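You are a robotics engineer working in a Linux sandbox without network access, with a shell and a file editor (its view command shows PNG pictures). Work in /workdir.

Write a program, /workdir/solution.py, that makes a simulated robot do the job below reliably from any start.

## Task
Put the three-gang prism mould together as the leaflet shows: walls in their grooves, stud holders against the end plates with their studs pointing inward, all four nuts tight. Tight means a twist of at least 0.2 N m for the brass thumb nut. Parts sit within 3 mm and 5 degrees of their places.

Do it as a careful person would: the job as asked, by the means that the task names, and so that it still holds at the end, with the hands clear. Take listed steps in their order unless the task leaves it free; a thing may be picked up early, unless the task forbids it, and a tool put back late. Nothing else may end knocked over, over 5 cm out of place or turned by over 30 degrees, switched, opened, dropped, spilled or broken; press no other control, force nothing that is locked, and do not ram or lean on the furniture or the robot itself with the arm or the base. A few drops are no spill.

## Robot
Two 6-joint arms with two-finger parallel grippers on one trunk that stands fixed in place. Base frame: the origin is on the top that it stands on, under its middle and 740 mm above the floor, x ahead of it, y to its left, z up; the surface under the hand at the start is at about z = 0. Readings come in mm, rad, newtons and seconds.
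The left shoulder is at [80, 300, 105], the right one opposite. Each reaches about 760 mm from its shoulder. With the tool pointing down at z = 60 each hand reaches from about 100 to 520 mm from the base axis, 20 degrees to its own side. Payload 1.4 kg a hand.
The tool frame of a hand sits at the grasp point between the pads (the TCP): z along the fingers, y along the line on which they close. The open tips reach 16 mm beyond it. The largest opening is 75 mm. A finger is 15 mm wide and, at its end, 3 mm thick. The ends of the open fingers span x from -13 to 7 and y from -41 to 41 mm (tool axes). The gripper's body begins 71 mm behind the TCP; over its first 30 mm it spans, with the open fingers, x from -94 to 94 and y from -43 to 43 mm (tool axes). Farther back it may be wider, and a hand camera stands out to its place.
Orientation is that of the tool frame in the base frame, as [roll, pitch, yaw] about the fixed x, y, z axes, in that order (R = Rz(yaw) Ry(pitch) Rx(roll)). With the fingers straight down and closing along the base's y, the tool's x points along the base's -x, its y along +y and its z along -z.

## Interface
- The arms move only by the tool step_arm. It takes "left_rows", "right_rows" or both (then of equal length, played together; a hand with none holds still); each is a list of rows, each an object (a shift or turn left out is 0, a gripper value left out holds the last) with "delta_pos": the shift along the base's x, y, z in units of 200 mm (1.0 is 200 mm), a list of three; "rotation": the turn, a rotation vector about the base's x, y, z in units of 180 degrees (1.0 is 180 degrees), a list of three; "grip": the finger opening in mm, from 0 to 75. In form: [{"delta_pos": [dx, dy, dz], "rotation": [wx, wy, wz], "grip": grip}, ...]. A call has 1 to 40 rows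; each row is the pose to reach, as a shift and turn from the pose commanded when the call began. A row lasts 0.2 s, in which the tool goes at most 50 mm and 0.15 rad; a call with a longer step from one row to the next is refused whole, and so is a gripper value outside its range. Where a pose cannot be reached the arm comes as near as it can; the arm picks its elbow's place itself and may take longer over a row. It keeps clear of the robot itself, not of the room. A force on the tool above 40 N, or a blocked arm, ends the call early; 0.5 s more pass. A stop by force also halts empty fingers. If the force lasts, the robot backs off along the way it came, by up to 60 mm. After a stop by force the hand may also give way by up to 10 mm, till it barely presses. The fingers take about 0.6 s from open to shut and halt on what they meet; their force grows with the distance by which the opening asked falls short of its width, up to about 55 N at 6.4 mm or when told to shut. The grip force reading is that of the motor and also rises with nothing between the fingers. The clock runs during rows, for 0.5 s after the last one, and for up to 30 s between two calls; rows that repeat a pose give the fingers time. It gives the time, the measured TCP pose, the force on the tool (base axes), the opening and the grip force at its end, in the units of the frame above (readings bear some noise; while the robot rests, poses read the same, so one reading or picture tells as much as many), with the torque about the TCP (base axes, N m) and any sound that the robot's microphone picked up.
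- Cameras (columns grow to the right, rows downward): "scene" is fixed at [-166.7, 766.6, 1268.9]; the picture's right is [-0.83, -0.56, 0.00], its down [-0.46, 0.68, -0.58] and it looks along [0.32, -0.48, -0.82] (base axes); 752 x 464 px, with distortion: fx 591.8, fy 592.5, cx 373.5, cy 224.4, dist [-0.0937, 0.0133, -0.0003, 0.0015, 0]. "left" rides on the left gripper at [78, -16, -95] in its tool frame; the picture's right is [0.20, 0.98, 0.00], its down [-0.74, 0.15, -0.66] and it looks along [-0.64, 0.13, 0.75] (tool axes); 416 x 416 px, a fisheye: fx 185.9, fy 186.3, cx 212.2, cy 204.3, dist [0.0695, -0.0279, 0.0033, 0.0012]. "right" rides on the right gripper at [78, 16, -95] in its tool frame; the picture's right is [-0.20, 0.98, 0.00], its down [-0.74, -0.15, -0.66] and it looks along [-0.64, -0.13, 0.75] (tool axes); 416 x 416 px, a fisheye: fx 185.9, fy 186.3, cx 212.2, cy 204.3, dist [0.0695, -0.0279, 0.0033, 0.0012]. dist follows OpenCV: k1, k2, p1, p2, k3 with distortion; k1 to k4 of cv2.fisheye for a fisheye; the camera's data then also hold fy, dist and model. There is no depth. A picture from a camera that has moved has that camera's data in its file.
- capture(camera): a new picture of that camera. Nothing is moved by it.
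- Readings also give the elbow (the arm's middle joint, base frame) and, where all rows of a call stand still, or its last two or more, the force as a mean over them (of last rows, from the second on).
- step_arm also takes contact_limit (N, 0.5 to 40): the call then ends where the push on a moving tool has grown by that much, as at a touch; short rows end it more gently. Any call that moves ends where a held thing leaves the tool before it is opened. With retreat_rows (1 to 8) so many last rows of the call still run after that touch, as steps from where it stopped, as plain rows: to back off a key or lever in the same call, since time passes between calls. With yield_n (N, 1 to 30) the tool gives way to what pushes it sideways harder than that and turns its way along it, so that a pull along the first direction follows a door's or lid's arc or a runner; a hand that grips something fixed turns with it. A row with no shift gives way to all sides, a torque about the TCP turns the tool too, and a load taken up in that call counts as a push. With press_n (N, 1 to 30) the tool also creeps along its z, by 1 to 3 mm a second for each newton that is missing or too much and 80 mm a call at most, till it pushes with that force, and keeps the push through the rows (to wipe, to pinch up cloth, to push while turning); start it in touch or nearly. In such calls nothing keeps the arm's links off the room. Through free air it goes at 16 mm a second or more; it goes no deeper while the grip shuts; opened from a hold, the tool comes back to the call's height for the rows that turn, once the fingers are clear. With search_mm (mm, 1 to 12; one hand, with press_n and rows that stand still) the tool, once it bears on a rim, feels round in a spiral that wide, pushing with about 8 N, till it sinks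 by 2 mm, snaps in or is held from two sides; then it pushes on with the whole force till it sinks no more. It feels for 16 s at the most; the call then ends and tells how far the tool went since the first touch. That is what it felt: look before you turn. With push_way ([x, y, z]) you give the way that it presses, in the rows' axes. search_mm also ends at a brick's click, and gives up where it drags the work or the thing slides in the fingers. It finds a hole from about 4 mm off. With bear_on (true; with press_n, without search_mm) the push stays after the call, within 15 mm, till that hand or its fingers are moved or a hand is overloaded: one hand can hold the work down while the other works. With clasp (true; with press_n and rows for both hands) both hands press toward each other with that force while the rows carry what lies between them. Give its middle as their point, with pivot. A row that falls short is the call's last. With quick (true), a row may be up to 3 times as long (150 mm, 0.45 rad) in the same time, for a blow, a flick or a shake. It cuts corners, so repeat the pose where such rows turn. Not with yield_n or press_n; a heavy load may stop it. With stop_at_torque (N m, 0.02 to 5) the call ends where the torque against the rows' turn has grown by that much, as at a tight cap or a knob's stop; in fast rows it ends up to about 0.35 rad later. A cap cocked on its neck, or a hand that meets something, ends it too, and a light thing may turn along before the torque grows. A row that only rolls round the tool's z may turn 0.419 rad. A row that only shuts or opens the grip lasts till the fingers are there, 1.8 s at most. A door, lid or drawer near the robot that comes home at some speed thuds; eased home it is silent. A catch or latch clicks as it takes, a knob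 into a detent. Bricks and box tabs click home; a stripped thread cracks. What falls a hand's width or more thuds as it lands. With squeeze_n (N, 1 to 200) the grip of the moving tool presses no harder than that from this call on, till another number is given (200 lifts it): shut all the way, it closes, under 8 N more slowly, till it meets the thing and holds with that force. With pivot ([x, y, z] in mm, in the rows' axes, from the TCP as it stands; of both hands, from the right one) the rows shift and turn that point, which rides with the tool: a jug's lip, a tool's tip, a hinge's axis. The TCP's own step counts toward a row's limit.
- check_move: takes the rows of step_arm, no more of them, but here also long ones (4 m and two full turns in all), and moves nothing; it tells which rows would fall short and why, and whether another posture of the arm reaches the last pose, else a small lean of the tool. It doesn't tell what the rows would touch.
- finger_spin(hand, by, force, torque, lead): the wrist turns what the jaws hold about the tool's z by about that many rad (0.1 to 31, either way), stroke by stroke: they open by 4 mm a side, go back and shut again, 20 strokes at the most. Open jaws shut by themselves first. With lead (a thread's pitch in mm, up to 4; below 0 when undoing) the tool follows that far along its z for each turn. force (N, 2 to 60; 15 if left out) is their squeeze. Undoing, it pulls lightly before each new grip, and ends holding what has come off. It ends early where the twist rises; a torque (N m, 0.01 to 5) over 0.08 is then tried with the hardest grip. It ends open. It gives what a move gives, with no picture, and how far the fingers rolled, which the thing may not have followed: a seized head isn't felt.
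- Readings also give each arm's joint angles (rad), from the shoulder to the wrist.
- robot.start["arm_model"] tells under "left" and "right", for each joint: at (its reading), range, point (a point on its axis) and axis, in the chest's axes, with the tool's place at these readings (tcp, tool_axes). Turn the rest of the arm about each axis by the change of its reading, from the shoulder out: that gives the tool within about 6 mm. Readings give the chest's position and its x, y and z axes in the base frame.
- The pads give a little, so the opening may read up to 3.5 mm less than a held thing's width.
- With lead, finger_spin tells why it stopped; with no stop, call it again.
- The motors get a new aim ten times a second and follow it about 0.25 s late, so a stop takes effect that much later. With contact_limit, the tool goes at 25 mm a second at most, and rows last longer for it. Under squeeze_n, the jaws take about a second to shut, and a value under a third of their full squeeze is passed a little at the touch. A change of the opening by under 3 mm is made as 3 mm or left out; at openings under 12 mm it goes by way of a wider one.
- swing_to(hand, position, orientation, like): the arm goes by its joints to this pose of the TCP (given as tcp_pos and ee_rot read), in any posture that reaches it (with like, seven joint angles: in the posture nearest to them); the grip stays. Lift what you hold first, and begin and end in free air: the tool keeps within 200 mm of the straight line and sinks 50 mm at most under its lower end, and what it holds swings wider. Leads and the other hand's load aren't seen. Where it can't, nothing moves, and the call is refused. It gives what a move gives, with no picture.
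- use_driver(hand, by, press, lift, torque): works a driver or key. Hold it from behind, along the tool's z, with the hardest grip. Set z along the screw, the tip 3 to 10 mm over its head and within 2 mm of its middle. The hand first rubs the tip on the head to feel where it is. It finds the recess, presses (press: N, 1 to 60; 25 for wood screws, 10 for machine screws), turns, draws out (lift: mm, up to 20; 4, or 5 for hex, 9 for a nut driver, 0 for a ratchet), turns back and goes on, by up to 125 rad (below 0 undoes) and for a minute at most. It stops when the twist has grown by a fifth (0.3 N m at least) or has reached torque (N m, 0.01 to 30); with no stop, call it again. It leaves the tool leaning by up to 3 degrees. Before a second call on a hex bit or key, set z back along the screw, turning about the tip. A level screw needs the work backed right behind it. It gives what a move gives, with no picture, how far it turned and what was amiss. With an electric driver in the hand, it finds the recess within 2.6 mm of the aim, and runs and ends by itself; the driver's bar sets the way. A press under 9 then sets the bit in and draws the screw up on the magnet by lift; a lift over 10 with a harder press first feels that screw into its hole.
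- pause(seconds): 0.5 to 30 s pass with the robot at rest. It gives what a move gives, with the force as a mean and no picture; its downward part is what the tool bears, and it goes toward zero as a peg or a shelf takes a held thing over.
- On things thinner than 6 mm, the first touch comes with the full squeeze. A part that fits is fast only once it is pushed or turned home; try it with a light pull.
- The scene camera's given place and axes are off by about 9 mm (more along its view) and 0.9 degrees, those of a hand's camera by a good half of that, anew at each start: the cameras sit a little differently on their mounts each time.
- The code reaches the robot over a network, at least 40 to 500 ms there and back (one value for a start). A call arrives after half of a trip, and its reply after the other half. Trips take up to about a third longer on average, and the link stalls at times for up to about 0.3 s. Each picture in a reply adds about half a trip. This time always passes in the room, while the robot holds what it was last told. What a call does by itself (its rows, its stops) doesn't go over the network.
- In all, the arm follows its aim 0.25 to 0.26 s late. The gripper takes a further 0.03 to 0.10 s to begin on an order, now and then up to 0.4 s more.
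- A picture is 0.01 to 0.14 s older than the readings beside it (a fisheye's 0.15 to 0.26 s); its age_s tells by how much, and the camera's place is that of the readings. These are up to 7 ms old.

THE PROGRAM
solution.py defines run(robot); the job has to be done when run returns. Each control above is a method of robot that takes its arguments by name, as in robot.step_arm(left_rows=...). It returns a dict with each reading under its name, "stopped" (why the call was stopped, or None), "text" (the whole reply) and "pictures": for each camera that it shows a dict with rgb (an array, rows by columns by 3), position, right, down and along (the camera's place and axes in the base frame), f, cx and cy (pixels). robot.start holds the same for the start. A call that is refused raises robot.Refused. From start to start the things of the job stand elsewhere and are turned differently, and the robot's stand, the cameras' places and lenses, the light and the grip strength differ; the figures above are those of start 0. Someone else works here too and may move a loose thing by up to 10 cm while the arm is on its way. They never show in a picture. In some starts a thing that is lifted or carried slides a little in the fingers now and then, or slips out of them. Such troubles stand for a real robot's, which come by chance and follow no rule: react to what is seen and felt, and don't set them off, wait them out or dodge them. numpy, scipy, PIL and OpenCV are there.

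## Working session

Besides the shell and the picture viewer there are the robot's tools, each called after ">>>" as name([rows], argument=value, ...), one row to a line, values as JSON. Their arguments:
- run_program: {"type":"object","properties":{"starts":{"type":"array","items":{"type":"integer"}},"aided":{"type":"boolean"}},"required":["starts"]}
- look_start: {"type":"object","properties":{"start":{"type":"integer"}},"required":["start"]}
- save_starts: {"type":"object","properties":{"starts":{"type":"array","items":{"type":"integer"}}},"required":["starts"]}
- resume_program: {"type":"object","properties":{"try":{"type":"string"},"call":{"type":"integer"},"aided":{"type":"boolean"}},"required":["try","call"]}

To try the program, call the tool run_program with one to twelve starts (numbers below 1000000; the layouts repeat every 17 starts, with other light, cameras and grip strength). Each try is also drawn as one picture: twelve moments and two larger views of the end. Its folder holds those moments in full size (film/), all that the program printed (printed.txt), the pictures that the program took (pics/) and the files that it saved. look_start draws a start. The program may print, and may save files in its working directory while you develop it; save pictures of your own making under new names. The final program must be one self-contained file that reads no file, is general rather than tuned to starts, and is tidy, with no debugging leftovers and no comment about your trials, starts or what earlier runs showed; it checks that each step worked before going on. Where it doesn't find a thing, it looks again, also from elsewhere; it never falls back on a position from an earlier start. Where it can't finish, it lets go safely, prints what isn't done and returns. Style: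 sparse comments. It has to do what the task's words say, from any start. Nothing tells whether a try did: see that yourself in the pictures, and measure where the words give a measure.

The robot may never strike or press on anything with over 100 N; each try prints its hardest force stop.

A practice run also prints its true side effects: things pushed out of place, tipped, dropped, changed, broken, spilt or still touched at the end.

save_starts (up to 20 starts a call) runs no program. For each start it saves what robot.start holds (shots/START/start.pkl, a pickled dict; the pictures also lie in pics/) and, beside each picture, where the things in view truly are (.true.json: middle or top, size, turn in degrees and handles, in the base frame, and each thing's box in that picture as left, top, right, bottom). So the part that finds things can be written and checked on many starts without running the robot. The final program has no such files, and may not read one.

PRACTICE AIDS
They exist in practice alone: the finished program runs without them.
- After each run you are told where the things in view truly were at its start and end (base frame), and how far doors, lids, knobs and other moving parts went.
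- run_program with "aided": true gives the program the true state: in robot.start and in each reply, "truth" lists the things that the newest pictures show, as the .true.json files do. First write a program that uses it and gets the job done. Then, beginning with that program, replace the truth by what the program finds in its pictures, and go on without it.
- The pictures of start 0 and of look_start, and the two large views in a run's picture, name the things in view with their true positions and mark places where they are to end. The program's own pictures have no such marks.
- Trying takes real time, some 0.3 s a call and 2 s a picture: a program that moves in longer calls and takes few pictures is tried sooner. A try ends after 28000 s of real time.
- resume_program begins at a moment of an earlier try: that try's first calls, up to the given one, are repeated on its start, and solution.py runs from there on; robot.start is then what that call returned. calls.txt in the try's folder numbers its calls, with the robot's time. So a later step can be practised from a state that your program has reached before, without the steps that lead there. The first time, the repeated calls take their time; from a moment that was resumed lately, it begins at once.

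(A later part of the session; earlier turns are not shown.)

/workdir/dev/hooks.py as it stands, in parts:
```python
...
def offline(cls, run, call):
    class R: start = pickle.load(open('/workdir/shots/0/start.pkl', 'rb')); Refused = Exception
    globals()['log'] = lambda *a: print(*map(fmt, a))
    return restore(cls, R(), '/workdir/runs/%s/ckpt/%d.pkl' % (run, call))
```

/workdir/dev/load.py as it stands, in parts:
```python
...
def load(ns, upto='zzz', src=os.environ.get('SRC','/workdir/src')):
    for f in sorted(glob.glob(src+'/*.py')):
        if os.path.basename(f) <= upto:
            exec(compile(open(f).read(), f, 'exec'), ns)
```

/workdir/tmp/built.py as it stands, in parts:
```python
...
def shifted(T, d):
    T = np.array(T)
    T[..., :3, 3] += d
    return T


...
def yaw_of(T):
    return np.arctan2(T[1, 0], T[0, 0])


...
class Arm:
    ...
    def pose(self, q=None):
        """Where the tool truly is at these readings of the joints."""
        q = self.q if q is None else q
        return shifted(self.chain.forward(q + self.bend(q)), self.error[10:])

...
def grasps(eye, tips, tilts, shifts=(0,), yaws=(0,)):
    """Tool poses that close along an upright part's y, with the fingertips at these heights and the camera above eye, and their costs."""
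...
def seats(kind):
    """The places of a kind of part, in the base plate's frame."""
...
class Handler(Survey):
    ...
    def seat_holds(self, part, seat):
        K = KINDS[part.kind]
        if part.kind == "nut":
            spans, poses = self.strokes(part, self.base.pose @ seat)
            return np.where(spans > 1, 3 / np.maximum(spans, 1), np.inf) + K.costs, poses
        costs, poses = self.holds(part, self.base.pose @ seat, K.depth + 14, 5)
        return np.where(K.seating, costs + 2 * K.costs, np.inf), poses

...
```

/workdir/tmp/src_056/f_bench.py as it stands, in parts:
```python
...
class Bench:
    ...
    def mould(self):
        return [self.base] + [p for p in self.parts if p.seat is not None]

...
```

```bash
cd /workdir; cp tmp/final_056.py solution.py; grep -nE "PLAN|TROUBLE|CHECKPOINT|STOPPED" runs/058_start114/log.txt | cut -c1-220; diff <(sed -n 1,170p runs/057_start114/calls.txt) <(sed -n 1,170p runs/058_start114/calls.txt) | head -20; cat src/d_arm.py
```

```text
154:[93 200s] CHECKPOINT 93
155:[93 200s] PLAN end 2.09 left [261.95 466.77   0.  ] [-0.21  0.   -0.98] [408.09  69.39  10.  ] True [2.09 2.14]
192:[123 273s] CHECKPOINT 123
193:[123 273s] PLAN end 7.03 left [248.07 402.6    0.  ] [-0.1   0.   -0.99] [170. -60.   0.] False [ inf 7.03]
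215:[143 304s] CHECKPOINT 143
216:[143 304s] PLAN end 2.19 right [170.63 -64.78   0.  ] [ 0.21  0.   -0.98] [ 410.02 -120.6    10.  ] True [2.19]
253:[170 348s] CHECKPOINT 170
254:[170 348s] PLAN wall 17.83 left [303.94 208.2    0.  ] [ 0.5   0.   -0.87] [484.05 -24.85  10.  ] True [17.84 17.83 17.85 18.02]
286:[196 388s] CHECKPOINT 196
287:[196 388s] PLAN wall 6.79 right [225.68 119.58   0.  ] [ 0.41  0.   -0.91] [434.05 -25.35  10.  ] True [6.79 7.27 7.41]
317:[223 431s] CHECKPOINT 223
318:[223 431s] PLAN wall 3.49 left [380.3  207.05   0.  ] [ 0.31  0.   -0.95] [384.06 -25.86  10.  ] True [3.49 3.64]
348:[249 473s] CHECKPOINT 249
349:[249 473s] PLAN wall 2.23 left [494.28 268.62   0.  ] [ 0.21  0.   -0.98] [334.06 -26.37  10.  ] True [2.23]
378:[277 512s] CHECKPOINT 277
392:[277 512s] CHECKPOINT 277
4,81c4,81
< 4 7.4 s step_arm
< 5 7.5 s capture
< 6 10.0 s step_arm
< 7 13.2 s step_arm
< 8 16.4 s step_arm
< 9 16.5 s capture
< 10 18.6 s capture
< 11 22.6 s step_arm
< 12 24.6 s step_arm
< 13 24.7 s capture
< 14 26.7 s capture
< 15 33.8 s step_arm
< 16 36.4 s step_arm
< 17 36.5 s capture
< 18 39.9 s step_arm
< 19 40.0 s capture
< 20 43.4 s step_arm
< 21 43.5 s capture
< 22 46.9 s step_arm


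# ---------------------------------------------------------------- one arm

DOWN = np.diag([-1.0, 1.0, -1.0])
STIFFNESS = np.array([80.0, 80.0, 80.0, 10.0, 10.0, 10.0])
FRICTION = np.array([6, 11, 10, 7, 7, 7]) / 1000
# Joint offsets (rad), give of the four loaded joints (rad per N m) and shift of the arm's foot (mm).
ERROR_MEAN = np.r_[np.zeros(6), 0.0015, 0.008, 0.011, 0.015, np.zeros(3)]
ERROR_SPREAD = np.r_[0.02, 0.02, 0.03, 0.045, 0.035, 0.035, 0.002, 0.004, 0.008, 0.01, 8, 5, 6]
PARKING = 0.7
MAST = np.array([[(-45, -45, 0), (45, 45, 900)]], float)
# The room round the arms' feet and behind the mast that the robot keeps its hands out of.
GUARDED = np.array([box for y in (-300, 300) for box in ([(0, y - 60, 0), (120, y + 60, 150)], [(16, y - 118, 0), (104, y + 118, 58)])]
                   + [[(-600, -100, 0), (-110, 100, 900)]], float)
PARKED_ARM = np.array([[(-240, -68, 140), (195, 68, 460)], [(-110, -68, 0), (60, 68, 140)]], float)


class Trouble(Exception):
    """A step did not work out."""


class Blocked(Trouble):
    """A move was not begun, for want of room."""


def camera_mount(name):
    side = 1 if name == "right" else -1
    along = unit(np.array([-0.643, -0.133 * side, 0.7545]))
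    right = np.array([-0.203 * side, 0.979, 0])
    right = unit(right - along * (along @ right))
    return frame((78, 16 * side, -95), np.stack([right, np.cross(along, right), along], 1))


class Arm:
    """Moves an arm by its joints, and corrects its readings by a model of its errors that pictures teach."""

    def __init__(self, robot, name):
        self.robot, self.name = robot, name
        self.side = 1 if name == "left" else -1
        chest = frame(robot.start["chest position"], np.array(robot.start["chest axes"], float).T)
        self.chain = Chain(robot.start["arm_model"][name], chest)
        self.error = ERROR_MEAN.copy()
        self.mount = camera_mount(name)
        self.take(None, None)
        self.view = None
        self.opening = 75.0
        foot = self.chain.point[0] * (1, 1, 0)
        self.home = self.chain.inverse(frame(foot, Z * self.side * PARKING) @ frame((138, 0, 180), rot(-0.55 * Y) @ DOWN))[0]
        self.fence = [(PARKED_ARM, frame(foot * (1, -1, 0), -Z * self.side * PARKING)), (MAST, np.eye(4))]
        self.keep_out = [self.fence[0], (GUARDED, np.eye(4))]
        self.parked, self.adrift = True, False
        self.note(robot.start)
        self.aim = self.q.copy()

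    def note(self, reply):
        read = lambda key: reply[self.name + key]
        pose = frame(read("_tcp_pos"), Rotation.from_euler("xyz", read("_ee_rot")).as_matrix())
        q = np.array(read("_joint angles"), float)[self.chain.used]
        trust = np.repeat((0.0007 / 0.15, 0.0007 / 0.001), 3)
        J = trust[:, None] * self.chain.jacobian(q)
        self.q = q + np.linalg.solve(J.T @ J + np.eye(6), J.T @ (trust * gap(self.chain.forward(q), pose)))
        self.width, self.force = read("_gripper_width"), np.array(read("_contact_force"), float)
        self.reply = reply

    def call(self, control, **arguments):
        try:
            self.note(getattr(self.robot, control)(**arguments))
        except self.robot.Refused as refusal:
            raise Trouble("the %s arm refused a move (%s)" % (self.name, refusal))

    def torques(self, q, own=True):
        """Gravity's torque on each joint (N m) from the load and, if asked, the arm's own weight."""
        points, axes = self.chain.joints(q)
        tool = self.chain.forward(q)
        weights = [(apply(tool, self.load[1]), self.load[0], 6)]
        if own:
            weights += [(points[..., 1:3, :].mean(-2), 1.2, 2), (points[..., 2:4, :].mean(-2), 1.0, 3), (points[..., 3, :], 0.45, 4),
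                        (apply(tool, (-44, 0, -166)), 0.4, 5), (apply(tool, (-35, 0, -100)), 0.9, 6)]
        return sum(np.sum(axes * np.cross(at[..., None, :] - points, -0.00981 * mass * Z), -1) * (np.arange(6) < borne)
                   for at, mass, borne in weights)

    def bend(self, q):
        return self.error[:6] + np.r_[0, self.error[6:10], 0] * self.torques(q)

    def pose(self, q=None):
        """Where the tool truly is at these readings of the joints."""
        q = self.q if q is None else q
        return shifted(self.chain.forward(q + self.bend(q)), self.error[10:])

    def error_slope(self, q):
        J = self.chain.jacobian(q + self.bend(q))
        return np.hstack([J, (J * self.torques(q))[:, 1:5], np.eye(6)[:, :3]])

    def solve(self, T):
        """Joint readings for a batch of tool poses, and the room (rad) that is left to the joints' stops."""
        true, stretch, _ = self.chain.inverse(shifted(T, -self.error[10:]))
        q = true - self.bend(true - self.bend(true))
        low, high = self.chain.range.T
        low = np.maximum(low, np.where(np.arange(6) == 2, self.chain.straight + 0.2, low))
        room = np.minimum(q - low, high - q).min(-1)
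        return q, np.where(stretch > 1, room, stretch / 200 - 0.2)

    def posture(self, T):
        """Joint readings for a tool pose, which must be in reach or no farther out of it than the hand is now."""
        q, room = self.solve(T)
        if room < min(self.solve(self.pose())[1], 0) - 0.03:
            raise Blocked("a place is out of the %s arm's reach" % self.name)
        return q

    def hover(self, T, spare):
        """Joint readings for a tool pose, or for one so much higher if that is in reach."""
        q, room = self.solve(shifted(T, Z * spare))
        return q if room > 0.02 else self.posture(T)

    def stretched(self, q):
        """From 0 to 1, how near the arm is to full stretch, where it moves and feels least well."""
        return ramp(q[..., 2] - self.chain.straight, 0.85, 0.4)

    def bones(self, q):
        """Points along the turntable, the upper arm, the forearm (eight each) and the wrist."""
        points = np.moveaxis(self.chain.joints(q)[0] + self.error[10:], -2, 0)
        return np.concatenate([np.linspace(a, b, n, axis=-2) for a, b, n in zip(points, points[1:], (8, 8, 8, 3))], -2)

    def body(self):
        """Balls that cover the arm and its hand."""
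        bones, hand = self.bones(self.q), hand_balls(self.name, self.opening)
        return np.vstack([bones, apply(self.pose(), hand[:, :3])]), np.r_[np.full(len(bones), 48), hand[:, 3] + 6]

    def elbow_room(self, q):
        """For each posture, the least gap of the arm to the other arm, the mast and the partition, and of the hand to its own arm."""
        bones, hand = self.bones(q), hand_balls(self.name, self.opening)[-22:]
        own = np.linalg.norm(apply(self.pose(q), hand[:, :3])[:, :, None] - bones[:, None, 4:15], axis=-1) - hand[:, 3:] - 42
        return np.minimum(clearance(bones[:, 8:], 40, self.fence), own.min((1, 2)))

    def aim_for(self, q):
        """The command under which the joints come to these readings with the load."""
        return q - self.torques(q, own=False) / STIFFNESS

    def drag(self, q):
        """How far the joints trail their command by friction."""
        return FRICTION + 0.15 * np.abs(self.aim_for(q) - q)

    def strides(self, path):
        """The length of each step of a path: its shift in mm, or a like measure of its turn."""
        steps = np.diff(self.chain.forward(path), axis=0)
        return np.maximum(np.linalg.norm(steps[:, :3, 3], axis=1), 219 * np.linalg.norm(steps[:, :3, :3], axis=(1, 2)))

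    def play(self, aims, grip=None, **options):
        """Commands these joint angles and openings, row by row; False if the arm fell short or met the torque it was to stop at."""
        knots = np.vstack([self.aim, np.clip(np.atleast_2d(aims), *(self.chain.range + (0.01, -0.01)).T)])
        counts = 1 + (self.strides(knots) / (128 if options.get("quick") else 43)).astype(int)
        aims = np.vstack([np.linspace(a, b, count + 1)[1:] for a, b, count in zip(knots, knots[1:], counts)])
        while len(aims):
            start = self.chain.forward(self.aim)
            steps = np.array([gap(start, T) for T in self.chain.forward(aims[:40])])
            for step, before in zip(steps[1:, 3:], steps[:, 3:]):
                step -= 2 * np.pi * unit(step) * (np.linalg.norm(step - before) > np.pi)
            rows = [dict(delta_pos=list(d[:3] / 200), rotation=list(d[3:] / np.pi)) for d in steps]
            for row, opening in zip(rows, () if grip is None else np.atleast_1d(grip)):
                row["grip"] = self.opening = float(opening)
            self.call("step_arm", **{self.name + "_rows": rows}, **options)
            self.aim, aims = aims[len(steps) - 1], aims[len(steps):]
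            stopped = self.reply["stopped"]
            if stopped or "out of reach" in self.reply["text"]:
                self.anchor(self.aim_for(self.q))
                if stopped and "stop_at_torque" not in options:
                    raise Trouble(stopped)
                return False
        if self.adrift:
            self.anchor(self.aim)
        return True

    def glide(self, aims, speed=200.0, rest=0, **options):
        """Commands a path through these joint angles that starts and ends gently (speed in mm/s)."""
        knots = np.vstack([self.aim, aims])
        t = np.linspace(0, len(knots) - 1, 20 * len(knots))
        path = np.stack([np.interp(t, np.arange(len(knots)), column) for column in knots.T], 1)
        length = np.r_[0, np.cumsum(self.strides(path) + 1e-9)]
        count = int(np.ceil(length[-1] / (0.2 * speed))) + (2 if length[-1] > 0.2 * speed else 0)
        pace = np.minimum(1, np.minimum(np.arange(count) + 0.6, np.arange(count)[::-1] + 0.6) / 2)
        marks = np.cumsum(pace) / pace.sum() * length[-1]
        rows = np.stack([np.interp(marks, length, column) for column in path.T], 1)
        return self.play(np.vstack([rows] + [rows[-1]] * rest), **options)

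    def follow(self, tools, speed):
        """Takes the tool on from the first of these poses through the others, leading each joint by its friction."""
        path = np.array([self.posture(T) for T in tools])
        self.glide((self.aim_for(path) + 0.9 * self.drag(path) * np.sign(np.gradient(path, axis=0)))[1:], speed, rest=1)

    def anchor(self, aim):
        """Gives an absolute command after a call that has moved the command by itself; if refused, again after the next move."""
        aim = np.clip(aim, *(self.chain.range + (0.01, -0.01)).T)
        T = self.chain.forward(aim)
        try:
            self.call("swing_to", hand=self.name, position=list(T[:3, 3]), like=list(self.reply[self.name + "_joint angles"]),
                      orientation=list(Rotation.from_matrix(T[:3, :3]).as_euler("xyz")))
            self.aim, self.adrift = aim, False
        except Trouble:
            self.aim, self.adrift = self.q, True

    def press(self, aims, force):
        """Commands these joint angles while pushing down, and then rests on what it has met."""
        self.play(aims, press_n=force, push_way=[0, 0, -1])
        self.anchor(self.q)

    def grip(self, opening, squeeze=200):
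        self.play([self.aim] * np.size(opening), opening, squeeze_n=squeeze)

    def take(self, part, held):
        """Notes what the hand carries, and its pose in the tool's frame."""
        self.part, self.held, self.taken = part, held, held
        self.load = (KINDS[part.kind].mass, apply(held, middle_of(part.kind))) if part else (0.0, np.zeros(3))

    def look(self):
        view = View(self.robot.capture(camera=self.name)["pictures"][self.name], self.pose() @ self.mount)
        mask_hand(view, self.mount, self.width)
        self.view = view
        return view
```

```bash
cd /workdir; cat > tmp/x1.py <<'EOF'
exec(open('/workdir/dev/phys.py').read())
b = offline(Job, '058_start114', 170)
print('base', b.base.pose[:3,3], yaw_of(b.base.pose)/DEG, [a.error for a in b.arms])
walls = [p for p in b.parts if p.kind=='wall']
base0 = b.base.pose.copy()
K = KINDS['wall']
for dx in (-10, 0, 5, 10, 15, 20, 30, 40):
    b.base.pose = shifted(base0, dx*X)
    for p in b.mould()[1:]: p.pose = b.base.pose @ p.seat
    there, goals = b.seat_holds(walls[0], seats('wall')[0])
    print(dx, there.min(1), np.isfinite(there).sum(1), [ (K.grasps[there[a].argmin()][:3,2], K.grasps[there[a].argmin()][:3,3]) for a in (0,1)])
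EOF
python3 tmp/x1.py; cat src/f_bench.py
```

```text
base [409.06 -25.61   0.  ] 90.58215320196861 [array([-0.03, -0.02, -0.01,  0.02, -0.04,  0.02,  0.  ,  0.01,  0.01,  0.01, 11.  ,  1.69,  0.47]), array([  0.01,  -0.02,  -0.03,  -0.09,   0.01,   0.04,   0.  ,   0.  ,   0.  ,   0.01, -11.02,  -1.7 ,   1.58])]
-10 [12.88  9.28] [ 8 11] [(array([ 0.41,  0.  , -0.91]), array([-11.44,   0.  ,  29.59])), (array([-0.21,  0.  , -0.98]), array([-7.75,  0.  , 29.1 ]))]
0 [15.66 15.63] [3 5] [(array([ 0.5 ,  0.  , -0.87]), array([-5.5,  0. , 38.4])), (array([-0.31,  0.  , -0.95]), array([21.4 ,  0.  , 38.17]))]
5 [18.35 16.41] [2 3] [(array([ 0.5 ,  0.  , -0.87]), array([-14.5,   0. ,  38.4])), (array([-0.31,  0.  , -0.95]), array([21.4 ,  0.  , 38.17]))]
10 [21.18 17.42] [1 1] [(array([ 0.5 ,  0.  , -0.87]), array([-23.5,   0. ,  38.4])), (array([-0.31,  0.  , -0.95]), array([21.4 ,  0.  , 38.17]))]
15 [inf inf] [0 0] [(array([ 0.41,  0.  , -0.91]), array([-2.44,  0.  , 29.59])), (array([ 0.41,  0.  , -0.91]), array([-2.44,  0.  , 29.59]))]
20 [inf inf] [0 0] [(array([ 0.41,  0.  , -0.91]), array([-2.44,  0.  , 29.59])), (array([ 0.41,  0.  , -0.91]), array([-2.44,  0.  , 29.59]))]
30 [inf inf] [0 0] [(array([ 0.41,  0.  , -0.91]), array([-2.44,  0.  , 29.59])), (array([ 0.41,  0.  , -0.91]), array([-2.44,  0.  , 29.59]))]
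40 [inf inf] [0 0] [(array([ 0.41,  0.  , -0.91]), array([-2.44,  0.  , 29.59])), (array([ 0.41,  0.  , -0.91]), array([-2.44,  0.  , 29.59]))]


# ---------------------------------------------------------------- the bench: what stands where, and how to get about

class Part:
    def __init__(self, kind, pose):
        self.kind, self.pose, self.shape = kind, pose, SHAPES[kind]
        self.seat, self.handled, self.fast = None, False, False
        self.doubtful = kind == "nut"


POSTS = np.array([*MAST] + [box for y in (-300, 300) for box in (
    [(20, y - 45, 0), (110, y + 45, 150)], [(22, y - 102, 0), (98, y + 102, 20)])], float)
PARTITION = np.array([[(-900, 85, 0), (900, 300, 900)]], float)
ARM_SLACK = prior((2, 2, 1.5), 0.6)


def slab(height):
    return np.array([[(-200, -900, 0), (1000, 900, height)]], float), np.eye(4)


class Bench:
    def __init__(self, robot):
        self.robot = robot
        self.arms = [Arm(robot, "left"), Arm(robot, "right")]
        self.parts = []
        self.base = self.leaflet = self.top = None
        self.sightings, self.views = [], []
        self.fixtures = [(POSTS, np.eye(4))]
        self.unseen = [slab(50)]
        self.hints, self.ghosts = [], []
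        self.upset, self.setbacks = False, 0
        self.rng = np.random.default_rng(0)

    def obstacles(self, *skip):
        return self.fixtures + self.unseen + [(p.shape.boxes, p.pose) for p in self.parts if p not in skip]

    def scenery(self, *skip):
        return [(p.shape, p.pose) for p in self.parts if p not in skip]

    def mould(self):
        return [self.base] + [p for p in self.parts if p.seat is not None]

    def look(self, arm):
        """A picture from a hand's camera, with a mask of what the robot leaves open."""
        view = arm.look()
        view.open = view.clear.copy()
        for other in self.arms:
            if other.part:
                other.part.pose = other.pose() @ other.held
            centres, radii = other.body()
            count = 16 if other is arm else None
            blot(view, view.open, centres[:count], radii[:count])
        return view

    def balls(self, arm):
        balls = hand_balls(arm.name, arm.opening)
        if arm.part:
            held = part_balls(arm.part.kind, 0)
            balls = np.vstack([balls, np.c_[apply(arm.held, held[:, :3]), held[:, 3]]])
        return balls

    def raised(self, arm, q, height):
        """A posture with the tool straight above where it is, or else with the arm lifted from the shoulder."""
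        T = arm.pose(q)
        rise = max(0.0, height - T[2, 3])
        up, room = arm.solve(shifted(T, Z * rise))
        return up if room > 0.05 else q + np.eye(6)[1] * rise / arm.chain.jacobian(q)[2, 1]

    def travel(self, arm, goal, speed=200.0):
        """Takes the hand to these joint readings on a way that keeps clear of everything."""
        for other in self.arms:
            if other is not arm and not other.parked:
                self.park(other)
        self.route(arm, goal, speed)

    def ways(self, arm, start, goal):
        """Lists of postures that lead to the goal: the plainest first, and then random detours."""
        yield [start, goal]
        for pull, height in ((0, 100), (0, 130), (0, 170), (0.5, 130), (1, 130)):
            ups = [self.raised(arm, q, height) for q in (start, goal)]
            pulled = [q + pull * (arm.home - q) * (0, 1, 1, 1, 0, 0) for q in ups]
            yield [start, ups[0]] + (pulled if pull else []) + [ups[1], goal]
        ups = np.array([self.raised(arm, q, 100) for q in (start, goal)])
        vias = ups + self.rng.random((400, 2, 1)) * (ups[::-1] - ups) / 2 + self.rng.normal(0, 0.25, (400, 2, 6))
        vias = vias[((arm.solve(arm.pose(vias))[1] > 0.1) & (arm.pose(vias)[..., 2, 3] > 110)).all(1)]
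        for first, second in vias[:40]:
            yield [start, ups[0], first, second, ups[1], goal]

    def route(self, arm, goal, speed=200.0):
        start, balls, obstacles = arm.q, self.balls(arm), self.obstacles(arm.part) + arm.keep_out
        room = lambda q: np.minimum(room_for(balls, arm.pose(q), obstacles), arm.elbow_room(q) + 18)
        ends = room(np.array([start, goal]))
        best = (-np.inf, None)
        for number, way in enumerate(self.ways(arm, start, goal)):
            path = np.vstack([np.linspace(a, b, 2 + int(np.abs(b - a).max() / 0.04)) for a, b in zip(way, way[1:])])
            poses = arm.pose(path)
            away = [np.linalg.norm(apply(poses, balls[::9, :3]) - apply(poses[i], balls[::9, :3]), axis=-1).max(-1) for i in (0, -1)]
            need = np.minimum(18, np.minimum(*[end - 1.5 + 0.15 * d for end, d in zip(ends, away)]))
            best = max(best, ((room(path) - need).min(), way), key=lambda entry: entry[0])
            if best[0] > (0 if number < 5 else -4):
                break
        log("route", arm.name, len(best[1]), best[0], number)  # dbg
        if best[0] < -8:
            raise Blocked("there is no free way for the %s hand" % arm.name)
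        arm.parked = False
        way = [q for q, before in zip(best[1][1:], best[1]) if np.abs(q - before).max() > 1e-3]
        for q in way:
            lead = arm.drag(q) * np.sign(q - arm.q) * (np.abs(q - arm.q) > 0.002)
            arm.glide(arm.aim_for(q) + lead, speed, rest=int(q is way[-1]))

    def park(self, arm):
        self.route(arm, arm.home)
        arm.parked = True

    def viewpoints(self, arm, target, distances, count, margin=29):
        """Random postures, clear of everything, in which the hand's camera has the target well in view."""
        rng, foot = self.rng, arm.chain.point[0]
        heading = np.arctan2(*(target - foot)[1::-1])
        R = (axis_turns(Z, heading) @ axis_turns(Y, rng.uniform(-0.75, 0.2, count)) @ axis_turns(X, rng.normal(0, 0.2, count))
             @ axis_turns(Z, rng.uniform(-1.8, 1.8, count)) @ DOWN)
        ray = unit(np.c_[rng.normal(0, 0.15, count), rng.uniform(-0.75, -0.2, count), np.ones(count)])
        sight = apply(arm.mount, ray * rng.uniform(*distances, (count, 1)))
        tools = np.tile(np.eye(4), (count, 1, 1))
        tools[:, :3, :3], tools[:, :3, 3] = R, target - (R @ sight[..., None])[..., 0]
        q, room = arm.solve(tools)
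        good = np.flatnonzero(room > 0.12)
        if len(good):
            room = room_for(self.balls(arm), tools[good], self.obstacles(arm.part) + arm.keep_out)
            good = good[(room >= margin) & (arm.elbow_room(q[good]) > 15)]
        return q[good], tools[good]

    def in_view(self, arm, tools, points):
        """Which points the hand's camera would show from each of these poses of the tool."""
        eyes = tools @ arm.mount
        return arm.view.shows(arm.view.project((points - eyes[:, None, :3, 3]) @ eyes[:, :3, :3]), arm.view.clear)

    def visit(self, arm, postures):
        """Goes to the first of these postures that has a free way to it, and gives its number."""
        for i, posture in enumerate(postures[:6]):
            try:
                self.travel(arm, posture)
                return i
            except Blocked:
                continue

    def overlook(self, arm, points, distances):
        """A picture from high over the middle of these points that shows them, or None."""
        middle = points.mean(0)
        postures, tools = self.viewpoints(arm, middle, distances, 2500)
        aside = np.linalg.norm(((tools @ arm.mount)[:, :3, 3] - middle)[:, :2], axis=1)
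        if self.visit(arm, postures[np.argsort(aside / 500 - self.in_view(arm, tools, points).mean(1))]) is not None:
            return self.look(arm)

    # ------------------------------------------------------------ calibration

    def find_mount(self, arm):
        """Where the camera sits on the hand, from the outline of the open fingers."""
        nominal = camera_mount(arm.name)
        view = View(self.robot.capture(camera=arm.name)["pictures"][arm.name], nominal)
        spread = joined(prior(3.5, 0.3), np.r_[6 * nominal[:3, 2], 0, 0, 0][:, None])
        for widen in (1, 2):
            fit = Fit([view], [(finger_shape(arm.width), np.eye(4))], spread * np.repeat((widen, 1), 3)[:, None], (0, 0, 0), seek=8)
            log("mount", arm.name, fit.nudge[:3], fit.support)  # dbg
            if fit.support > 0.85:
                arm.mount, arm.view = inv(fit.moved(np.eye(4))) @ nominal, view
                mask_hand(view, arm.mount, arm.width)
                return True
        return False

    def sight_base(self, arm, spread):
        view, tool = self.look(arm), arm.pose()
        fit = Fit([view], [(self.base.shape, self.base.pose)], spread, tool[:3, 3], self.scenery(self.base), seek=5)
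        show("calib", view, fit)  # dbg
        if fit.support > 0.7 and fit.seen > 50:
            noise = 3 * np.linalg.inv(fit.info + np.linalg.inv(4 * spread @ spread.T))
            self.note_base(arm, arm.q, view, inv(fit.moved(self.base.pose)) @ tool, noise)

    def note_base(self, arm, q, view, tool, noise):
        """Adds a sighting: joint readings, and the tool's pose in the base plate's frame that the view shows for them."""
        slack = arm.chain.jacobian(q) * (0.0015, 0.0015, 0.002, 0.004, 0.004, 0.004)
        noise = noise + slack @ slack.T + prior(0.3, 0.1) ** 2
        self.sightings.append((arm, q, tool, np.linalg.inv(np.linalg.cholesky(noise))))
        self.views.append(view)
        self.adjust()

    def adjust(self):
        """The arms' errors and the base plate's place that best explain all sightings of the plate."""
        spread = np.r_[ERROR_SPREAD, ERROR_SPREAD, 30, 30, 0.1]
        mean = np.r_[ERROR_MEAN, ERROR_MEAN, self.base.pose[:2, 3], yaw_of(self.base.pose)]
        state = np.r_[self.arms[0].error, self.arms[1].error, mean[26:]]
        for _ in range(3):
            rows, misses = [np.diag(1 / spread)], [(mean - state) / spread]
            for arm, q, tool, whiten in self.sightings:
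                T = self.base.pose @ tool
                miss = whiten @ gap(arm.pose(q), T)
                slope = np.zeros((6, 29))
                first = 13 * self.arms.index(arm)
                slope[:, first:first + 13] = arm.error_slope(q)
                slope[:, 26:] = -about(np.eye(6)[:, [0, 1, 5]], self.base.pose[:3, 3], T[:3, 3])
                trust = 1 / np.sqrt(1 + miss @ miss / 30) if len(self.sightings) > 3 else 1
                rows.append(trust * whiten @ slope)
                misses.append(trust * miss)
            state = state + np.linalg.lstsq(np.vstack(rows) * spread, np.concatenate(misses), rcond=None)[0] * spread
            self.arms[0].error, self.arms[1].error = state[:13], state[13:26]
            self.base.pose = flat_pose(state[26], state[27], 0, state[28])
        for view, (arm, _, tool, _) in zip(self.views, self.sightings):
            view.pose = self.base.pose @ tool @ arm.mount
        log("adjust", np.array([np.linalg.norm(m) for m in misses[1:]]).round(1))  # dbg

    def calibrate(self, arm, wanted=8):
        """Looks at the base plate from postures that tell most about the arm's errors."""
        known, before = np.eye(13), len(self.sightings)
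        for _ in range(2 * wanted):
            done = len(self.sightings) - before
            if done >= wanted:
                break
            postures, tools = self.viewpoints(arm, self.base.pose[:3, 3], (190, 300) if done else (260, 340), 600)
            shown = self.in_view(arm, tools, apply(self.base.pose, self.base.shape.samples[::9, 0] * (1.15, 1.15, 1))).mean(1)
            postures = postures[np.argsort(-shown)[:max(3, len(shown) * (done + 1) // (done + 4))]]
            postures = self.rng.permutation(postures)[:60]
            slopes = np.array([np.linalg.solve(prior(1, 0.3), arm.error_slope(q)) * ERROR_SPREAD for q in postures])
            order = np.argsort([0.3 * np.abs(q - arm.q).max() - np.linalg.slogdet(known + s.T @ s)[1] for q, s in zip(postures, slopes)])
            taken = self.visit(arm, postures[order])
            if taken is not None:
                known += slopes[order[taken]].T @ slopes[order[taken]]
                self.sight_base(arm, prior(14, 2.5) if done < 2 else prior(6, 1.8) if done < 4 else prior(3, 1))
        log("error", arm.name, arm.error[:10] * 1000, arm.error[10:], self.base.pose[:2, 3], yaw_of(self.base.pose) / DEG)  # dbg
        if len(self.sightings) - before < wanted / 2:
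            raise Trouble("the %s hand's camera does not make out the base plate" % arm.name)
```

```bash
cd /workdir; grep -H "MOULD MOVED" runs/*/log.txt | cut -c1-150 | tail -30; python3 - <<'EOF'
import json,glob
for s in range(17):
    for f in sorted(glob.glob('/workdir/shots/%d/**/*scene*.true.json'%s, recursive=True))[:1]:
        d=json.load(open(f)); things = d if isinstance(d,list) else d.get('things', d)
        for t in things:
            if 'base plate' in str(t.get('name', t.get('what',''))): print(s, {k:v for k,v in t.items() if k in ('middle','turn','turned','size','turn_deg')})
EOF
grep -H "PLAN wall" runs/05*/log.txt runs/04*/log.txt | awk '{ if ($5+0 > 10) print }' | cut -c1-170 | tail -40
```

```text
runs/032_start39/log.txt:[256 532s] MOULD MOVED [-3.12  6.29 -5.32  0.01  0.02 -0.  ]
runs/032_start39/log.txt:[266 550s] MOULD MOVED [ 3.35 -6.99  0.67 -0.02  0.01 -0.  ]
runs/033_start42/log.txt:[1054 1912s] MOULD MOVED [12.51 -2.48  7.29 -0.01 -0.01 -0.  ]
runs/033_start42/log.txt:[1057 1920s] MOULD MOVED [-11.62   3.58   0.57  -0.01   0.01  -0.  ]
runs/033_start46/log.txt:[918 1639s] MOULD MOVED [14.99 12.27 10.24 -0.   -0.02 -0.02]
runs/033_start46/log.txt:[920 1642s] MOULD MOVED [11.84  8.78  3.52  0.01  0.    0.04]
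runs/033_start46/log.txt:[923 1651s] MOULD MOVED [ 15.21 -17.62   2.44  -0.     0.05  -0.02]
runs/033_start46/log.txt:[1040 1835s] MOULD MOVED [ 7.5  -8.79 -1.74 -0.    0.   -0.  ]
0 {'size': [250.0, 200.0, 68.0]}
1 {'size': [250.0, 200.0, 68.0]}
2 {'size': [250.0, 200.0, 68.0]}
3 {'size': [250.0, 200.0, 68.0]}
4 {'size': [250.0, 200.0, 68.0]}
5 {'size': [250.0, 200.0, 68.0]}
6 {'size': [250.0, 200.0, 68.0]}
7 {'size': [250.0, 200.0, 68.0]}
8 {'size': [250.0, 200.0, 68.0]}
9 {'size': [250.0, 200.0, 68.0]}
10 {'size': [250.0, 200.0, 68.0]}
11 {'size': [250.0, 200.0, 68.0]}
12 {'size': [250.0, 200.0, 68.0]}
13 {'size': [250.0, 200.0, 68.0]}
14 {'size': [250.0, 200.0, 68.0]}
15 {'size': [250.0, 200.0, 68.0]}
16 {'size': [250.0, 200.0, 68.0]}
runs/052_start88/log.txt:[186 453s] PLAN wall 13.04 left [235.22 188.77   0.  ] [ 0.1   0.   -0.99] [170.   0.   0.] False [14.47 13.92   inf   inf 13.06 13.04 13.09]
runs/052_start92/log.txt:[161 350s] PLAN wall 10.83 left [378.67 246.73   0.  ] [ 0.  0. -1.] [290. 120.   0.] False [21.07 21.07 21.04 21.01 10.84 10.83 10.96]
runs/052_start97/log.txt:[167 360s] PLAN wall 18.53 right [231.33 123.07   0.  ] [ 0.5   0.   -0.87] [486.51 -25.69  10.  ] True [18.53 20.84 20.86 21.05]
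runs/052_start97/log.txt:[207 417s] PLAN wall 21.59 right [ 384.22 -482.86    0.  ] [ 0.5   0.   -0.87] [486.51 -25.69  10.  ] True [23.78 24.08 21.59 24.9 ]
runs/052_start97/log.txt:[237 462s] PLAN wall 22.93 right [ 497.81 -450.71    0.  ] [-0.31  0.   -0.95] [486.51 -25.69  10.  ] True [28.47 28.07 28.19 22.93]
runs/058_start114/log.txt:[170 348s] PLAN wall 17.83 left [303.94 208.2    0.  ] [ 0.5   0.   -0.87] [484.05 -24.85  10.  ] True [17.84 17.83 17.85 18.02]
runs/043_start68/log.txt:[170 327s] PLAN wall 10.30 left [263.69 264.16   0.  ] [-0.21  0.   -0.98] [260. 120.   0.] False [17.48 17.5  17.41 18.75 10.43 10.3  11.79]
runs/043_start71/log.txt:[159 315s] PLAN wall 12.40 right [305.27 168.58   0.  ] [ 0.41  0.   -0.91] [479.44 -67.72  10.  ] True [12.4  13.41 27.63   inf 12.52 12.5  12.5
runs/043_start75/log.txt:[167 407s] PLAN wall 10.87 left [340.05 249.56   0.  ] [ 0.  0. -1.] [290. 150.   0.] False [21.08 21.06 21.05 21.02 10.87 10.88 10.91]
runs/044_start74/log.txt:[356 0s] PLAN wall 11.73 left [177.79 111.62   5.65] [ 0.41 -0.91 -0.  ] [436.53 370.3   91.5 ] False [  inf   inf 11.73]
runs/044_start74/log.txt:[375 820s] PLAN wall 11.20 left [174.95 108.12   6.92] [ 0.31 -0.95 -0.  ] [490.   252.68  91.5 ] False [ inf  inf 11.2]
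runs/044_start74/log.txt:[432 958s] PLAN wall 13.00 right [183.86 115.44   5.  ] [ 0.41 -0.91 -0.  ] [125.32 -47.14  91.5 ] False [inf inf 13.]
runs/044_start74/log.txt:[456 1046s] PLAN wall 11.38 left [ 94.47 -73.5   91.5 ] [ 0.31  0.   -0.95] [305.34 -96.79  10.  ] True [11.38]
runs/044_start74/log.txt:[480 1144s] PLAN wall 10.83 right [163.1  -84.25   9.14] [ 0.41 -0.91 -0.  ] [466.53  40.3   91.5 ] False [  inf   inf 10.83]
runs/044_start74/log.txt:[508 1223s] PLAN wall 11.87 right [167.23 -65.64  21.37] [ 0.41 -0.91 -0.  ] [155.32 -77.14  91.5 ] False [  inf   inf 11.87]
runs/044_start74/log.txt:[527 1273s] PLAN wall 18.39 left [198.49 -36.29   5.  ] [ 0.41 -0.91 -0.  ] [360.   132.68  91.5 ] False [  inf   inf 18.39]
runs/045_start74/log.txt:[356 0s] PLAN wall 18.79 left [177.79 111.62   5.65] [ 0.41 -0.91 -0.  ] [460.   282.68  91.5 ] False [  inf   inf 18.79]
runs/047_start74/log.txt:[356 0s] PLAN wall 18.79 left [177.79 111.62   5.65] [ 0.41 -0.91 -0.  ] [460.   282.68  91.5 ] False [  inf   inf 18.79]
runs/048_start74/log.txt:[519 1244s] PLAN wall 18.78 left [177.02 505.2   10.94] [ 0.31 -0.95 -0.  ] [310.   342.68  91.5 ] False [  inf   inf 18.78]
runs/048_start74/log.txt:[525 1286s] PLAN wall 18.90 left [146.72 492.06  15.84] [ 0.21 -0.98 -0.  ] [460.   282.68  91.5 ] False [ inf  inf 18.9]
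runs/048_start74/log.txt:[568 1388s] PLAN wall 12.98 left [169.49 482.17  11.58] [ 0.31  0.   -0.95] [305.34 -96.79  10.  ] True [12.98 13.12]
runs/049_start80/log.txt:[151 384s] PLAN wall 18.35 right [229.34 122.57   0.  ] [ 0.5   0.   -0.87] [484.58 -25.51  10.  ] True [18.35 18.44 18.46 18.63]
runs/049_start80/log.txt:[185 454s] PLAN wall 19.94 left [382.3  210.79   0.  ] [ 0.5   0.   -0.87] [484.58 -25.51  10.  ] True [20.86 19.94 21.02 22.02]
runs/049_start85/log.txt:[169 340s] PLAN wall 10.19 left [329.51 222.73   0.  ] [ 0.  0. -1.] [290. 120.   0.] False [17.72 17.74 17.65 18.76 10.19 10.61 12.29]
```

```bash
cd /workdir; python3 - <<'EOF'
import json,glob
for s in range(17):
    for f in sorted(glob.glob('/workdir/shots/%d/**/*scene*.true.json'%s, recursive=True))[:1]:
        d=json.load(open(f)); things = d if isinstance(d,list) else d.get('things', d)
        for t in things:
            if 'base plate' in json.dumps(t): print(s, json.dumps(t)[:200])
EOF
for r in 052_start97 049_start80; do echo $r; grep -nE "PLAN|TROUBLE|STOPPED" runs/$r/log.txt | cut -c1-200 | head -14; done; sed -n '/PLAN wall/,/PLAN wall/p' runs/052_start97/log.txt | head -60 | cut -c1-180
```

```text
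0 {"name": "studded base plate", "centre": [385.0, -34.0, 34.0], "size": [250.0, 200.0, 68.0], "yaw": -96.0, "tilt": 0, "foot_top_z": [0.0, 68.0], "box": [315, 156, 420, 243]}
1 {"name": "studded base plate", "centre": [401.0, 137.0, 34.0], "size": [250.0, 200.0, 68.0], "yaw": -139.0, "tilt": 0, "foot_top_z": [0.0, 68.0], "box": [294, 125, 429, 240]}
2 {"name": "studded base plate", "centre": [366.0, -28.0, 34.0], "size": [250.0, 200.0, 68.0], "yaw": -95.0, "tilt": 0, "foot_top_z": [0.0, 68.0], "box": [287, 150, 425, 267]}
3 {"name": "studded base plate", "centre": [385.0, -78.0, 34.0], "size": [250.0, 200.0, 68.0], "yaw": -84.0, "tilt": 0, "foot_top_z": [0.0, 68.0], "box": [345, 154, 456, 259]}
4 {"name": "studded base plate", "centre": [323.0, -59.0, 34.0], "size": [250.0, 200.0, 68.0], "yaw": -88.0, "tilt": 0, "foot_top_z": [0.0, 68.0], "box": [325, 180, 437, 275]}
5 {"name": "studded base plate", "centre": [366.0, -35.0, 34.0], "size": [250.0, 200.0, 68.0], "yaw": -89.0, "tilt": 0, "foot_top_z": [0.0, 68.0], "box": [307, 172, 439, 278]}
6 {"name": "studded base plate", "centre": [386.0, -104.0, 34.0], "size": [250.0, 200.0, 68.0], "yaw": -93.0, "tilt": 0, "foot_top_z": [0.0, 68.0], "box": [360, 183, 438, 271]}
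7 {"name": "studded base plate", "centre": [387.0, -43.0, 34.0], "size": [250.0, 200.0, 68.0], "yaw": -96.0, "tilt": 0, "foot_top_z": [0.0, 68.0], "box": [311, 141, 453, 260]}
8 {"name": "studded base plate", "centre": [383.0, 91.0, 34.0], "size": [250.0, 200.0, 68.0], "yaw": -93.0, "tilt": 0, "foot_top_z": [0.0, 68.0], "box": [299, 145, 432, 250]}
9 {"name": "studded base plate", "centre": [328.0, -38.0, 34.0], "size": [250.0, 200.0, 68.0], "yaw": -79.0, "tilt": 0, "foot_top_z": [0.0, 68.0], "box": [329, 157, 436, 248]}
10 {"name": "studded base plate", "centre": [354.0, -44.0, 34.0], "size": [250.0, 200.0, 68.0], "yaw": -82.0, "tilt": 0, "foot_top_z": [0.0, 68.0], "box": [344, 170, 408, 242]}
11 {"name": "studded base plate", "centre": [399.0, -50.0, 34.0], "size": [250.0, 200.0, 68.0], "yaw": -93.0, "tilt": 0, "foot_top_z": [0.0, 68.0], "box": [300, 127, 413, 227]}
12 {"name": "studded base plate", "centre": [399.0, -29.0, 34.0], "size": [250.0, 200.0, 68.0], "yaw": -90.0, "tilt": 0, "foot_top_z": [0.0, 68.0], "box": [295, 136, 413, 240]}
13 {"name": "studded base plate", "centre": [349.0, -23.0, 34.0], "size": [250.0, 200.0, 68.0], "yaw": -88.0, "tilt": 0, "foot_top_z": [0.0, 68.0], "box": [310, 191, 459, 271]}
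14 {"name": "studded base plate", "centre": [341.0, -90.0, 34.0], "size": [250.0, 200.0, 68.0], "yaw": -90.0, "tilt": 0, "foot_top_z": [0.0, 68.0], "box": [319, 151, 444, 251]}
15 {"name": "studded base plate", "centre": [356.0, -41.0, 34.0], "size": [250.0, 200.0, 68.0], "yaw": -96.0, "tilt": 0, "foot_top_z": [0.0, 68.0], "box": [374, 172, 453, 258]}
16 {"name": "studded base plate", "centre": [379.0, -35.0, 34.0], "size": [250.0, 200.0, 68.0], "yaw": -85.0, "tilt": 0, "foot_top_z": [0.0, 68.0], "box": [318, 135, 454, 250]}
052_start97
148:[90 209s] PLAN end 2.08 left [249.05 406.27   0.  ] [-0.21  0.   -0.98] [410.8   68.75  10.  ] True [2.09 2.08]
182:[115 277s] PLAN end 7.04 left [263.77 467.54   0.  ] [-0.1   0.   -0.99] [170. -90.   0.] False [ inf 7.04]
203:[139 313s] PLAN end 2.08 right [169.6  -96.64   0.  ] [ 0.1   0.   -0.99] [ 412.22 -121.25   10.  ] True [2.08]
240:[167 360s] PLAN wall 18.53 right [231.33 123.07   0.  ] [ 0.5   0.   -0.87] [486.51 -25.69  10.  ] True [18.53 20.84 20.86 21.05]
262:[191 388s] TROUBLE a place is out of the right arm's reach
273:[207 417s] PLAN wall 21.59 right [ 384.22 -482.86    0.  ] [ 0.5   0.   -0.87] [486.51 -25.69  10.  ] True [23.78 24.08 21.59 24.9 ]
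290:[223 436s] TROUBLE a place is out of the right arm's reach
301:[237 462s] PLAN wall 22.93 right [ 497.81 -450.71    0.  ] [-0.31  0.   -0.95] [486.51 -25.69  10.  ] True [28.47 28.07 28.19 22.93]
335:[267 508s] PLAN wall 7.46 left [306.83 207.01   0.  ] [ 0.41  0.   -0.91] [436.51 -26.06  10.  ] True [7.46 7.48 7.63]
367:[294 550s] PLAN wall 3.59 left [382.28 209.85   0.  ] [ 0.31  0.   -0.95] [386.51 -26.44  10.  ] True [3.59 3.74]
403:[325 591s] PLAN wall 2.23 left [494.37 270.25   0.  ] [ 0.21  0.   -0.98] [336.51 -26.81  10.  ] True [2.23]
442:[361 640s] PLAN holder 9.41 right [ 392.69 -306.5     8.  ] [ 0.21  0.   -0.98] [170. -90.   0.] False [12.93 12.93   inf 12.93 13.24   inf  9.46  9.46  9.41]
469:[382 679s] PLAN holder 5.22 left [173.3  -84.65   0.  ] [-0.31  0.   -0.95] [460.98  44.62  10.  ] True [ 5.22 12.93 12.92 12.93 12.94   inf]
510:[425 750s] PLAN holder 7.03 right [ 321.11 -297.63    8.  ] [-0.21  0.   -0.98] [230.  30.   0.] False [8.79 8.79 8.83 8.77  inf 7.03 7.03 7.1 ]
049_start80
143:[80 208s] PLAN end 2.09 left [249.54 404.71   0.  ] [-0.21  0.   -0.98] [408.46  68.6   10.  ] True [2.09 2.09]
174:[102 282s] PLAN end 7.04 left [263.42 468.34   0.  ] [-0.1   0.   -0.99] [170. -90.   0.] False [ inf 7.04]
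195:[126 330s] PLAN end 2.07 right [171.71 -94.96   0.  ] [ 0.1   0.   -0.99] [ 410.71 -121.39   10.  ] True [2.07]
229:[151 384s] PLAN wall 18.35 right [229.34 122.57   0.  ] [ 0.5   0.   -0.87] [484.58 -25.51  10.  ] True [18.35 18.44 18.46 18.63]
251:[171 420s] TROUBLE a place is out of the right arm's reach
262:[185 454s] PLAN wall 19.94 left [382.3  210.79   0.  ] [ 0.5   0.   -0.87] [484.58 -25.51  10.  ] True [20.86 19.94 21.02 22.02]
293:[210 505s] PLAN wall 6.10 right [ 383.3  -482.06    0.  ] [ 0.41  0.   -0.91] [434.58 -26.1   10.  ] True [7.39 7.55 6.1 ]
327:[238 566s] PLAN wall 3.57 left [304.26 206.47   0.  ] [ 0.31  0.   -0.95] [384.59 -26.69  10.  ] True [3.57 3.74]
361:[265 623s] PLAN wall 2.22 left [494.15 271.25   0.  ] [ 0.21  0.   -0.98] [334.59 -27.28  10.  ] True [2.22]
391:[293 677s] PLAN holder 9.47 right [ 318.41 -298.94    8.  ] [-0.1   0.   -0.99] [ 260. -120.    0.] False [12.89 12.89 13.03   inf   inf   inf  9.47  9.47  9.5 ]
419:[316 729s] PLAN holder 5.25 left [ 258.63 -120.25    0.  ] [-0.41  0.   -0.91] [458.75  44.69  10.  ] True [ 5.25 12.88   inf   inf   inf 12.91]
464:[362 822s] PLAN holder 6.95 right [ 388.83 -304.8     8.  ] [ 0.21  0.   -0.98] [170. -90.   0.] False [8.77  inf  inf  inf 8.85 7.04 6.95 6.96]
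490:[386 877s] PLAN holder 2.22 left [170.25 -88.82   0.  ] [-0.21  0.   -0.98] [408.75  44.1   10.  ] True [2.22 8.77  inf 8.85  inf]
528:[423 960s] PLAN holder 5.43 right [ 313.07 -359.06    8.  ] [-0.41  0.   -0.91] [358.75  43.51  10.  ] True [5.43  inf 5.55  inf]
[167 360s] PLAN wall 18.53 right [231.33 123.07   0.  ] [ 0.5   0.   -0.87] [486.51 -25.69  10.  ] True [18.53 20.84 20.86 21.05]
[168 362s] route right 4 1.50 1
[172 367s] review wall True 0.40 [0.85] 84.52 [1.54 1.39 0.95]
[172 367s] sight wall [0.03 0.04 0.89] [-0.01  0.02  0.  ] 0.97 84.33
[173 368s]   reach [ 1.28  2.97  2.34  0.45 -0.35 -0.02]
[174 368s] sight wall [-0.4   0.52  0.44] [0.02 0.06 0.01] 0.96 88.09
[177 372s]   reach [ 2.16  1.31  1.66  0.38 -0.21 -0.18]
[178 372s] sight wall [-1.49  1.48  1.1 ] [-0.01  0.02  0.24] 0.98 89.12
[178 372s] before closing [0.7  2.79 2.77]
[181 376s]   reach [-0.02  1.79  1.92  0.2  -0.13  0.15]
[182 376s] sight wall [ 0.02 -0.79 -0.6 ] [-0.12  0.18 -0.14] 0.97 88.84
[182 376s] before closing [0.04 1.04 1.33]
[183 377s] closed 9.80 58.00
[184 379s]   reach [ 1.97  2.86  5.2   1.02 -0.73  0.02]
[185 379s] held [-0.38 -0.21 -0.37 -0.15  0.14  0.23] 0.89 69.87 at [12.84  0.   35.38]
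[185 379s] route right 4 1.50 2
[189 386s] held [-0.37 -0.11 -0.22  0.03  0.19  0.05] 0.85 69.50 at [12.55 -0.06 34.98]
[189 386s] mould [ 3.12  3.89 -1.84] [-0.29  0.71  0.15] 0.92 290.75
[189 386s] OFFSET [-5.29  6.61 -5.52] [0.1  0.46 0.08] [-0.7 -0.7 -5.6]
[191 388s] held [ 0.3  -0.23  0.07 -0.08 -0.33  0.21] 0.88 69.35 at [12.58 -0.12 35.12]
[191 388s] mould [ 3.92  0.41 -0.43] [-0.74  0.36 -0.4 ] 0.94 280.06
[191 388s] OFFSET [-3.38  6.03 41.04] [ 1.48 -0.32 -0.03] [ 1.3  0.1 -4.8]
[191 388s] TROUBLE a place is out of the right arm's reach
[191 388s] CHECKPOINT 191
[192 391s]   reach [ 3.59  1.64  1.58  0.3  -0.56 -0.01]
[193 393s]   reach [ 3.52  1.6   3.    0.36 -0.94 -0.05]
[193 393s] route right 4 1.50 2
[197 400s] mould [-0.87 -0.13 -4.08] [-0.29  0.63  0.02] 0.93 572.77
[197 400s] route right 4 4.03 2
[201 408s] held [ 0.08  0.17  0.21  0.14  0.39 -0.23] 0.92 70.15 at [12.68 -0.25 35.26]
[203 411s]   reach [-1.26 -0.19  0.37  0.05 -0.22 -0.3 ]
[205 414s] set down [ 4.22 -2.86 -0.05 -0.91 -0.78  0.12]
[207 417s]   reach [-0.27  0.61  1.98  0.09 -0.14  0.07]
[207 417s] PLAN wall 21.59 right [ 384.22 -482.86    0.  ] [ 0.5   0.   -0.87] [486.51 -25.69  10.  ] True [23.78 24.08 21.59 24.9 ]
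[237 462s] PLAN wall 22.93 right [ 497.81 -450.71    0.  ] [-0.31  0.   -0.95] [486.51 -25.69  10.  ] True [28.47 28.07 28.19 22.93]
[238 463s] route right 4 1.50 1
[242 471s] review holder False 0.88 [0.88] 72.66 [-5.72  2.34 -0.69]
[242 471s] review wall True 1.00 [0.92] 81.28 [ 0.45 -0.91 -2.49]
[242 471s] sight wall [-0.1  -0.1  -2.43] [-0.1   0.1  -0.01] 1.00 81.28
[243 472s]   reach [ 1.58 -1.04 -0.9  -0.09  0.12  0.28]
[244 472s] sight wall [-0.01 -1.13  0.03] [-0.06  0.08 -0.12] 0.93 81.28
[247 476s]   reach [ 0.17  0.49  2.16  0.02 -0.25  0.15]
[248 476s] sight wall [ 1.04  0.65 -1.52] [-0.13 -0.17  0.  ] 0.92 82.94
[248 476s] before closing [1.16 1.18 0.62]
[249 478s] closed 9.80 57.80
[250 480s]   reach [ 2.2  -1.66  3.56 -0.58 -0.78 -0.01]
[251 480s] held [ 0.33 -0.74  0.68 -0.4  -0.07 -0.15] 1.00 48.90 at [10.5   0.   42.78]
[251 480s] route right 4 1.50 3
[255 488s] held [ 0.32 -0.63  0.59 -0.39 -0.08 -0.2 ] 1.00 48.82 at [10.79 -0.47 43.47]
[255 488s] mould [-0.25 -0.56 -4.72] [-0.84  0.45 -0.11] 0.92 394.43
[255 488s] OFFSET [-0.16  1.63  8.36] [-0.34 -0.53  0.24] [-2.5 -0.8 -4.7]
[257 491s] held [-0.05  0.03 -0.13 -0.16  0.01 -0.05] 1.00 49.03 at [10.77 -0.38 43.38]
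[257 491s] mould [ 0.37 -0.36 -0.48] [-0.04  0.17 -0.01] 0.92 441.01
[257 491s] OFFSET [-1.85  5.6  48.48] [0.84 0.11 0.08] [-0.6  0.3 -4.3]
[259 493s] held [ 0.24 -0.05  0.44 -0.21 -0.09 -0.05] 1.00 49.08 at [10.72 -0.24 43.25]
[259 493s] mould [-0.2  -0.01 -0.51] [-0.03  0.07  0.02] 0.88 433.21
[259 493s] OFFSET [ 2.4  -0.97 45.6 ] [-0.6 -0.1 -0.2] [-0.2  0.5 -3.6]
[261 495s] held [ 0.17 -0.01  0.31 -0.2  -0.07 -0.05] 1.00 49.06 at [10.94 -0.27 43.84]
[261 495s] mould [0.69 0.03 0.03] [ 0.05  0.03 -0.03] 0.90 451.09
[261 495s] OFFSET [-0.13 -0.34 41.64] [0.3  0.04 0.34] [-1.8  0.  -3.8]
```

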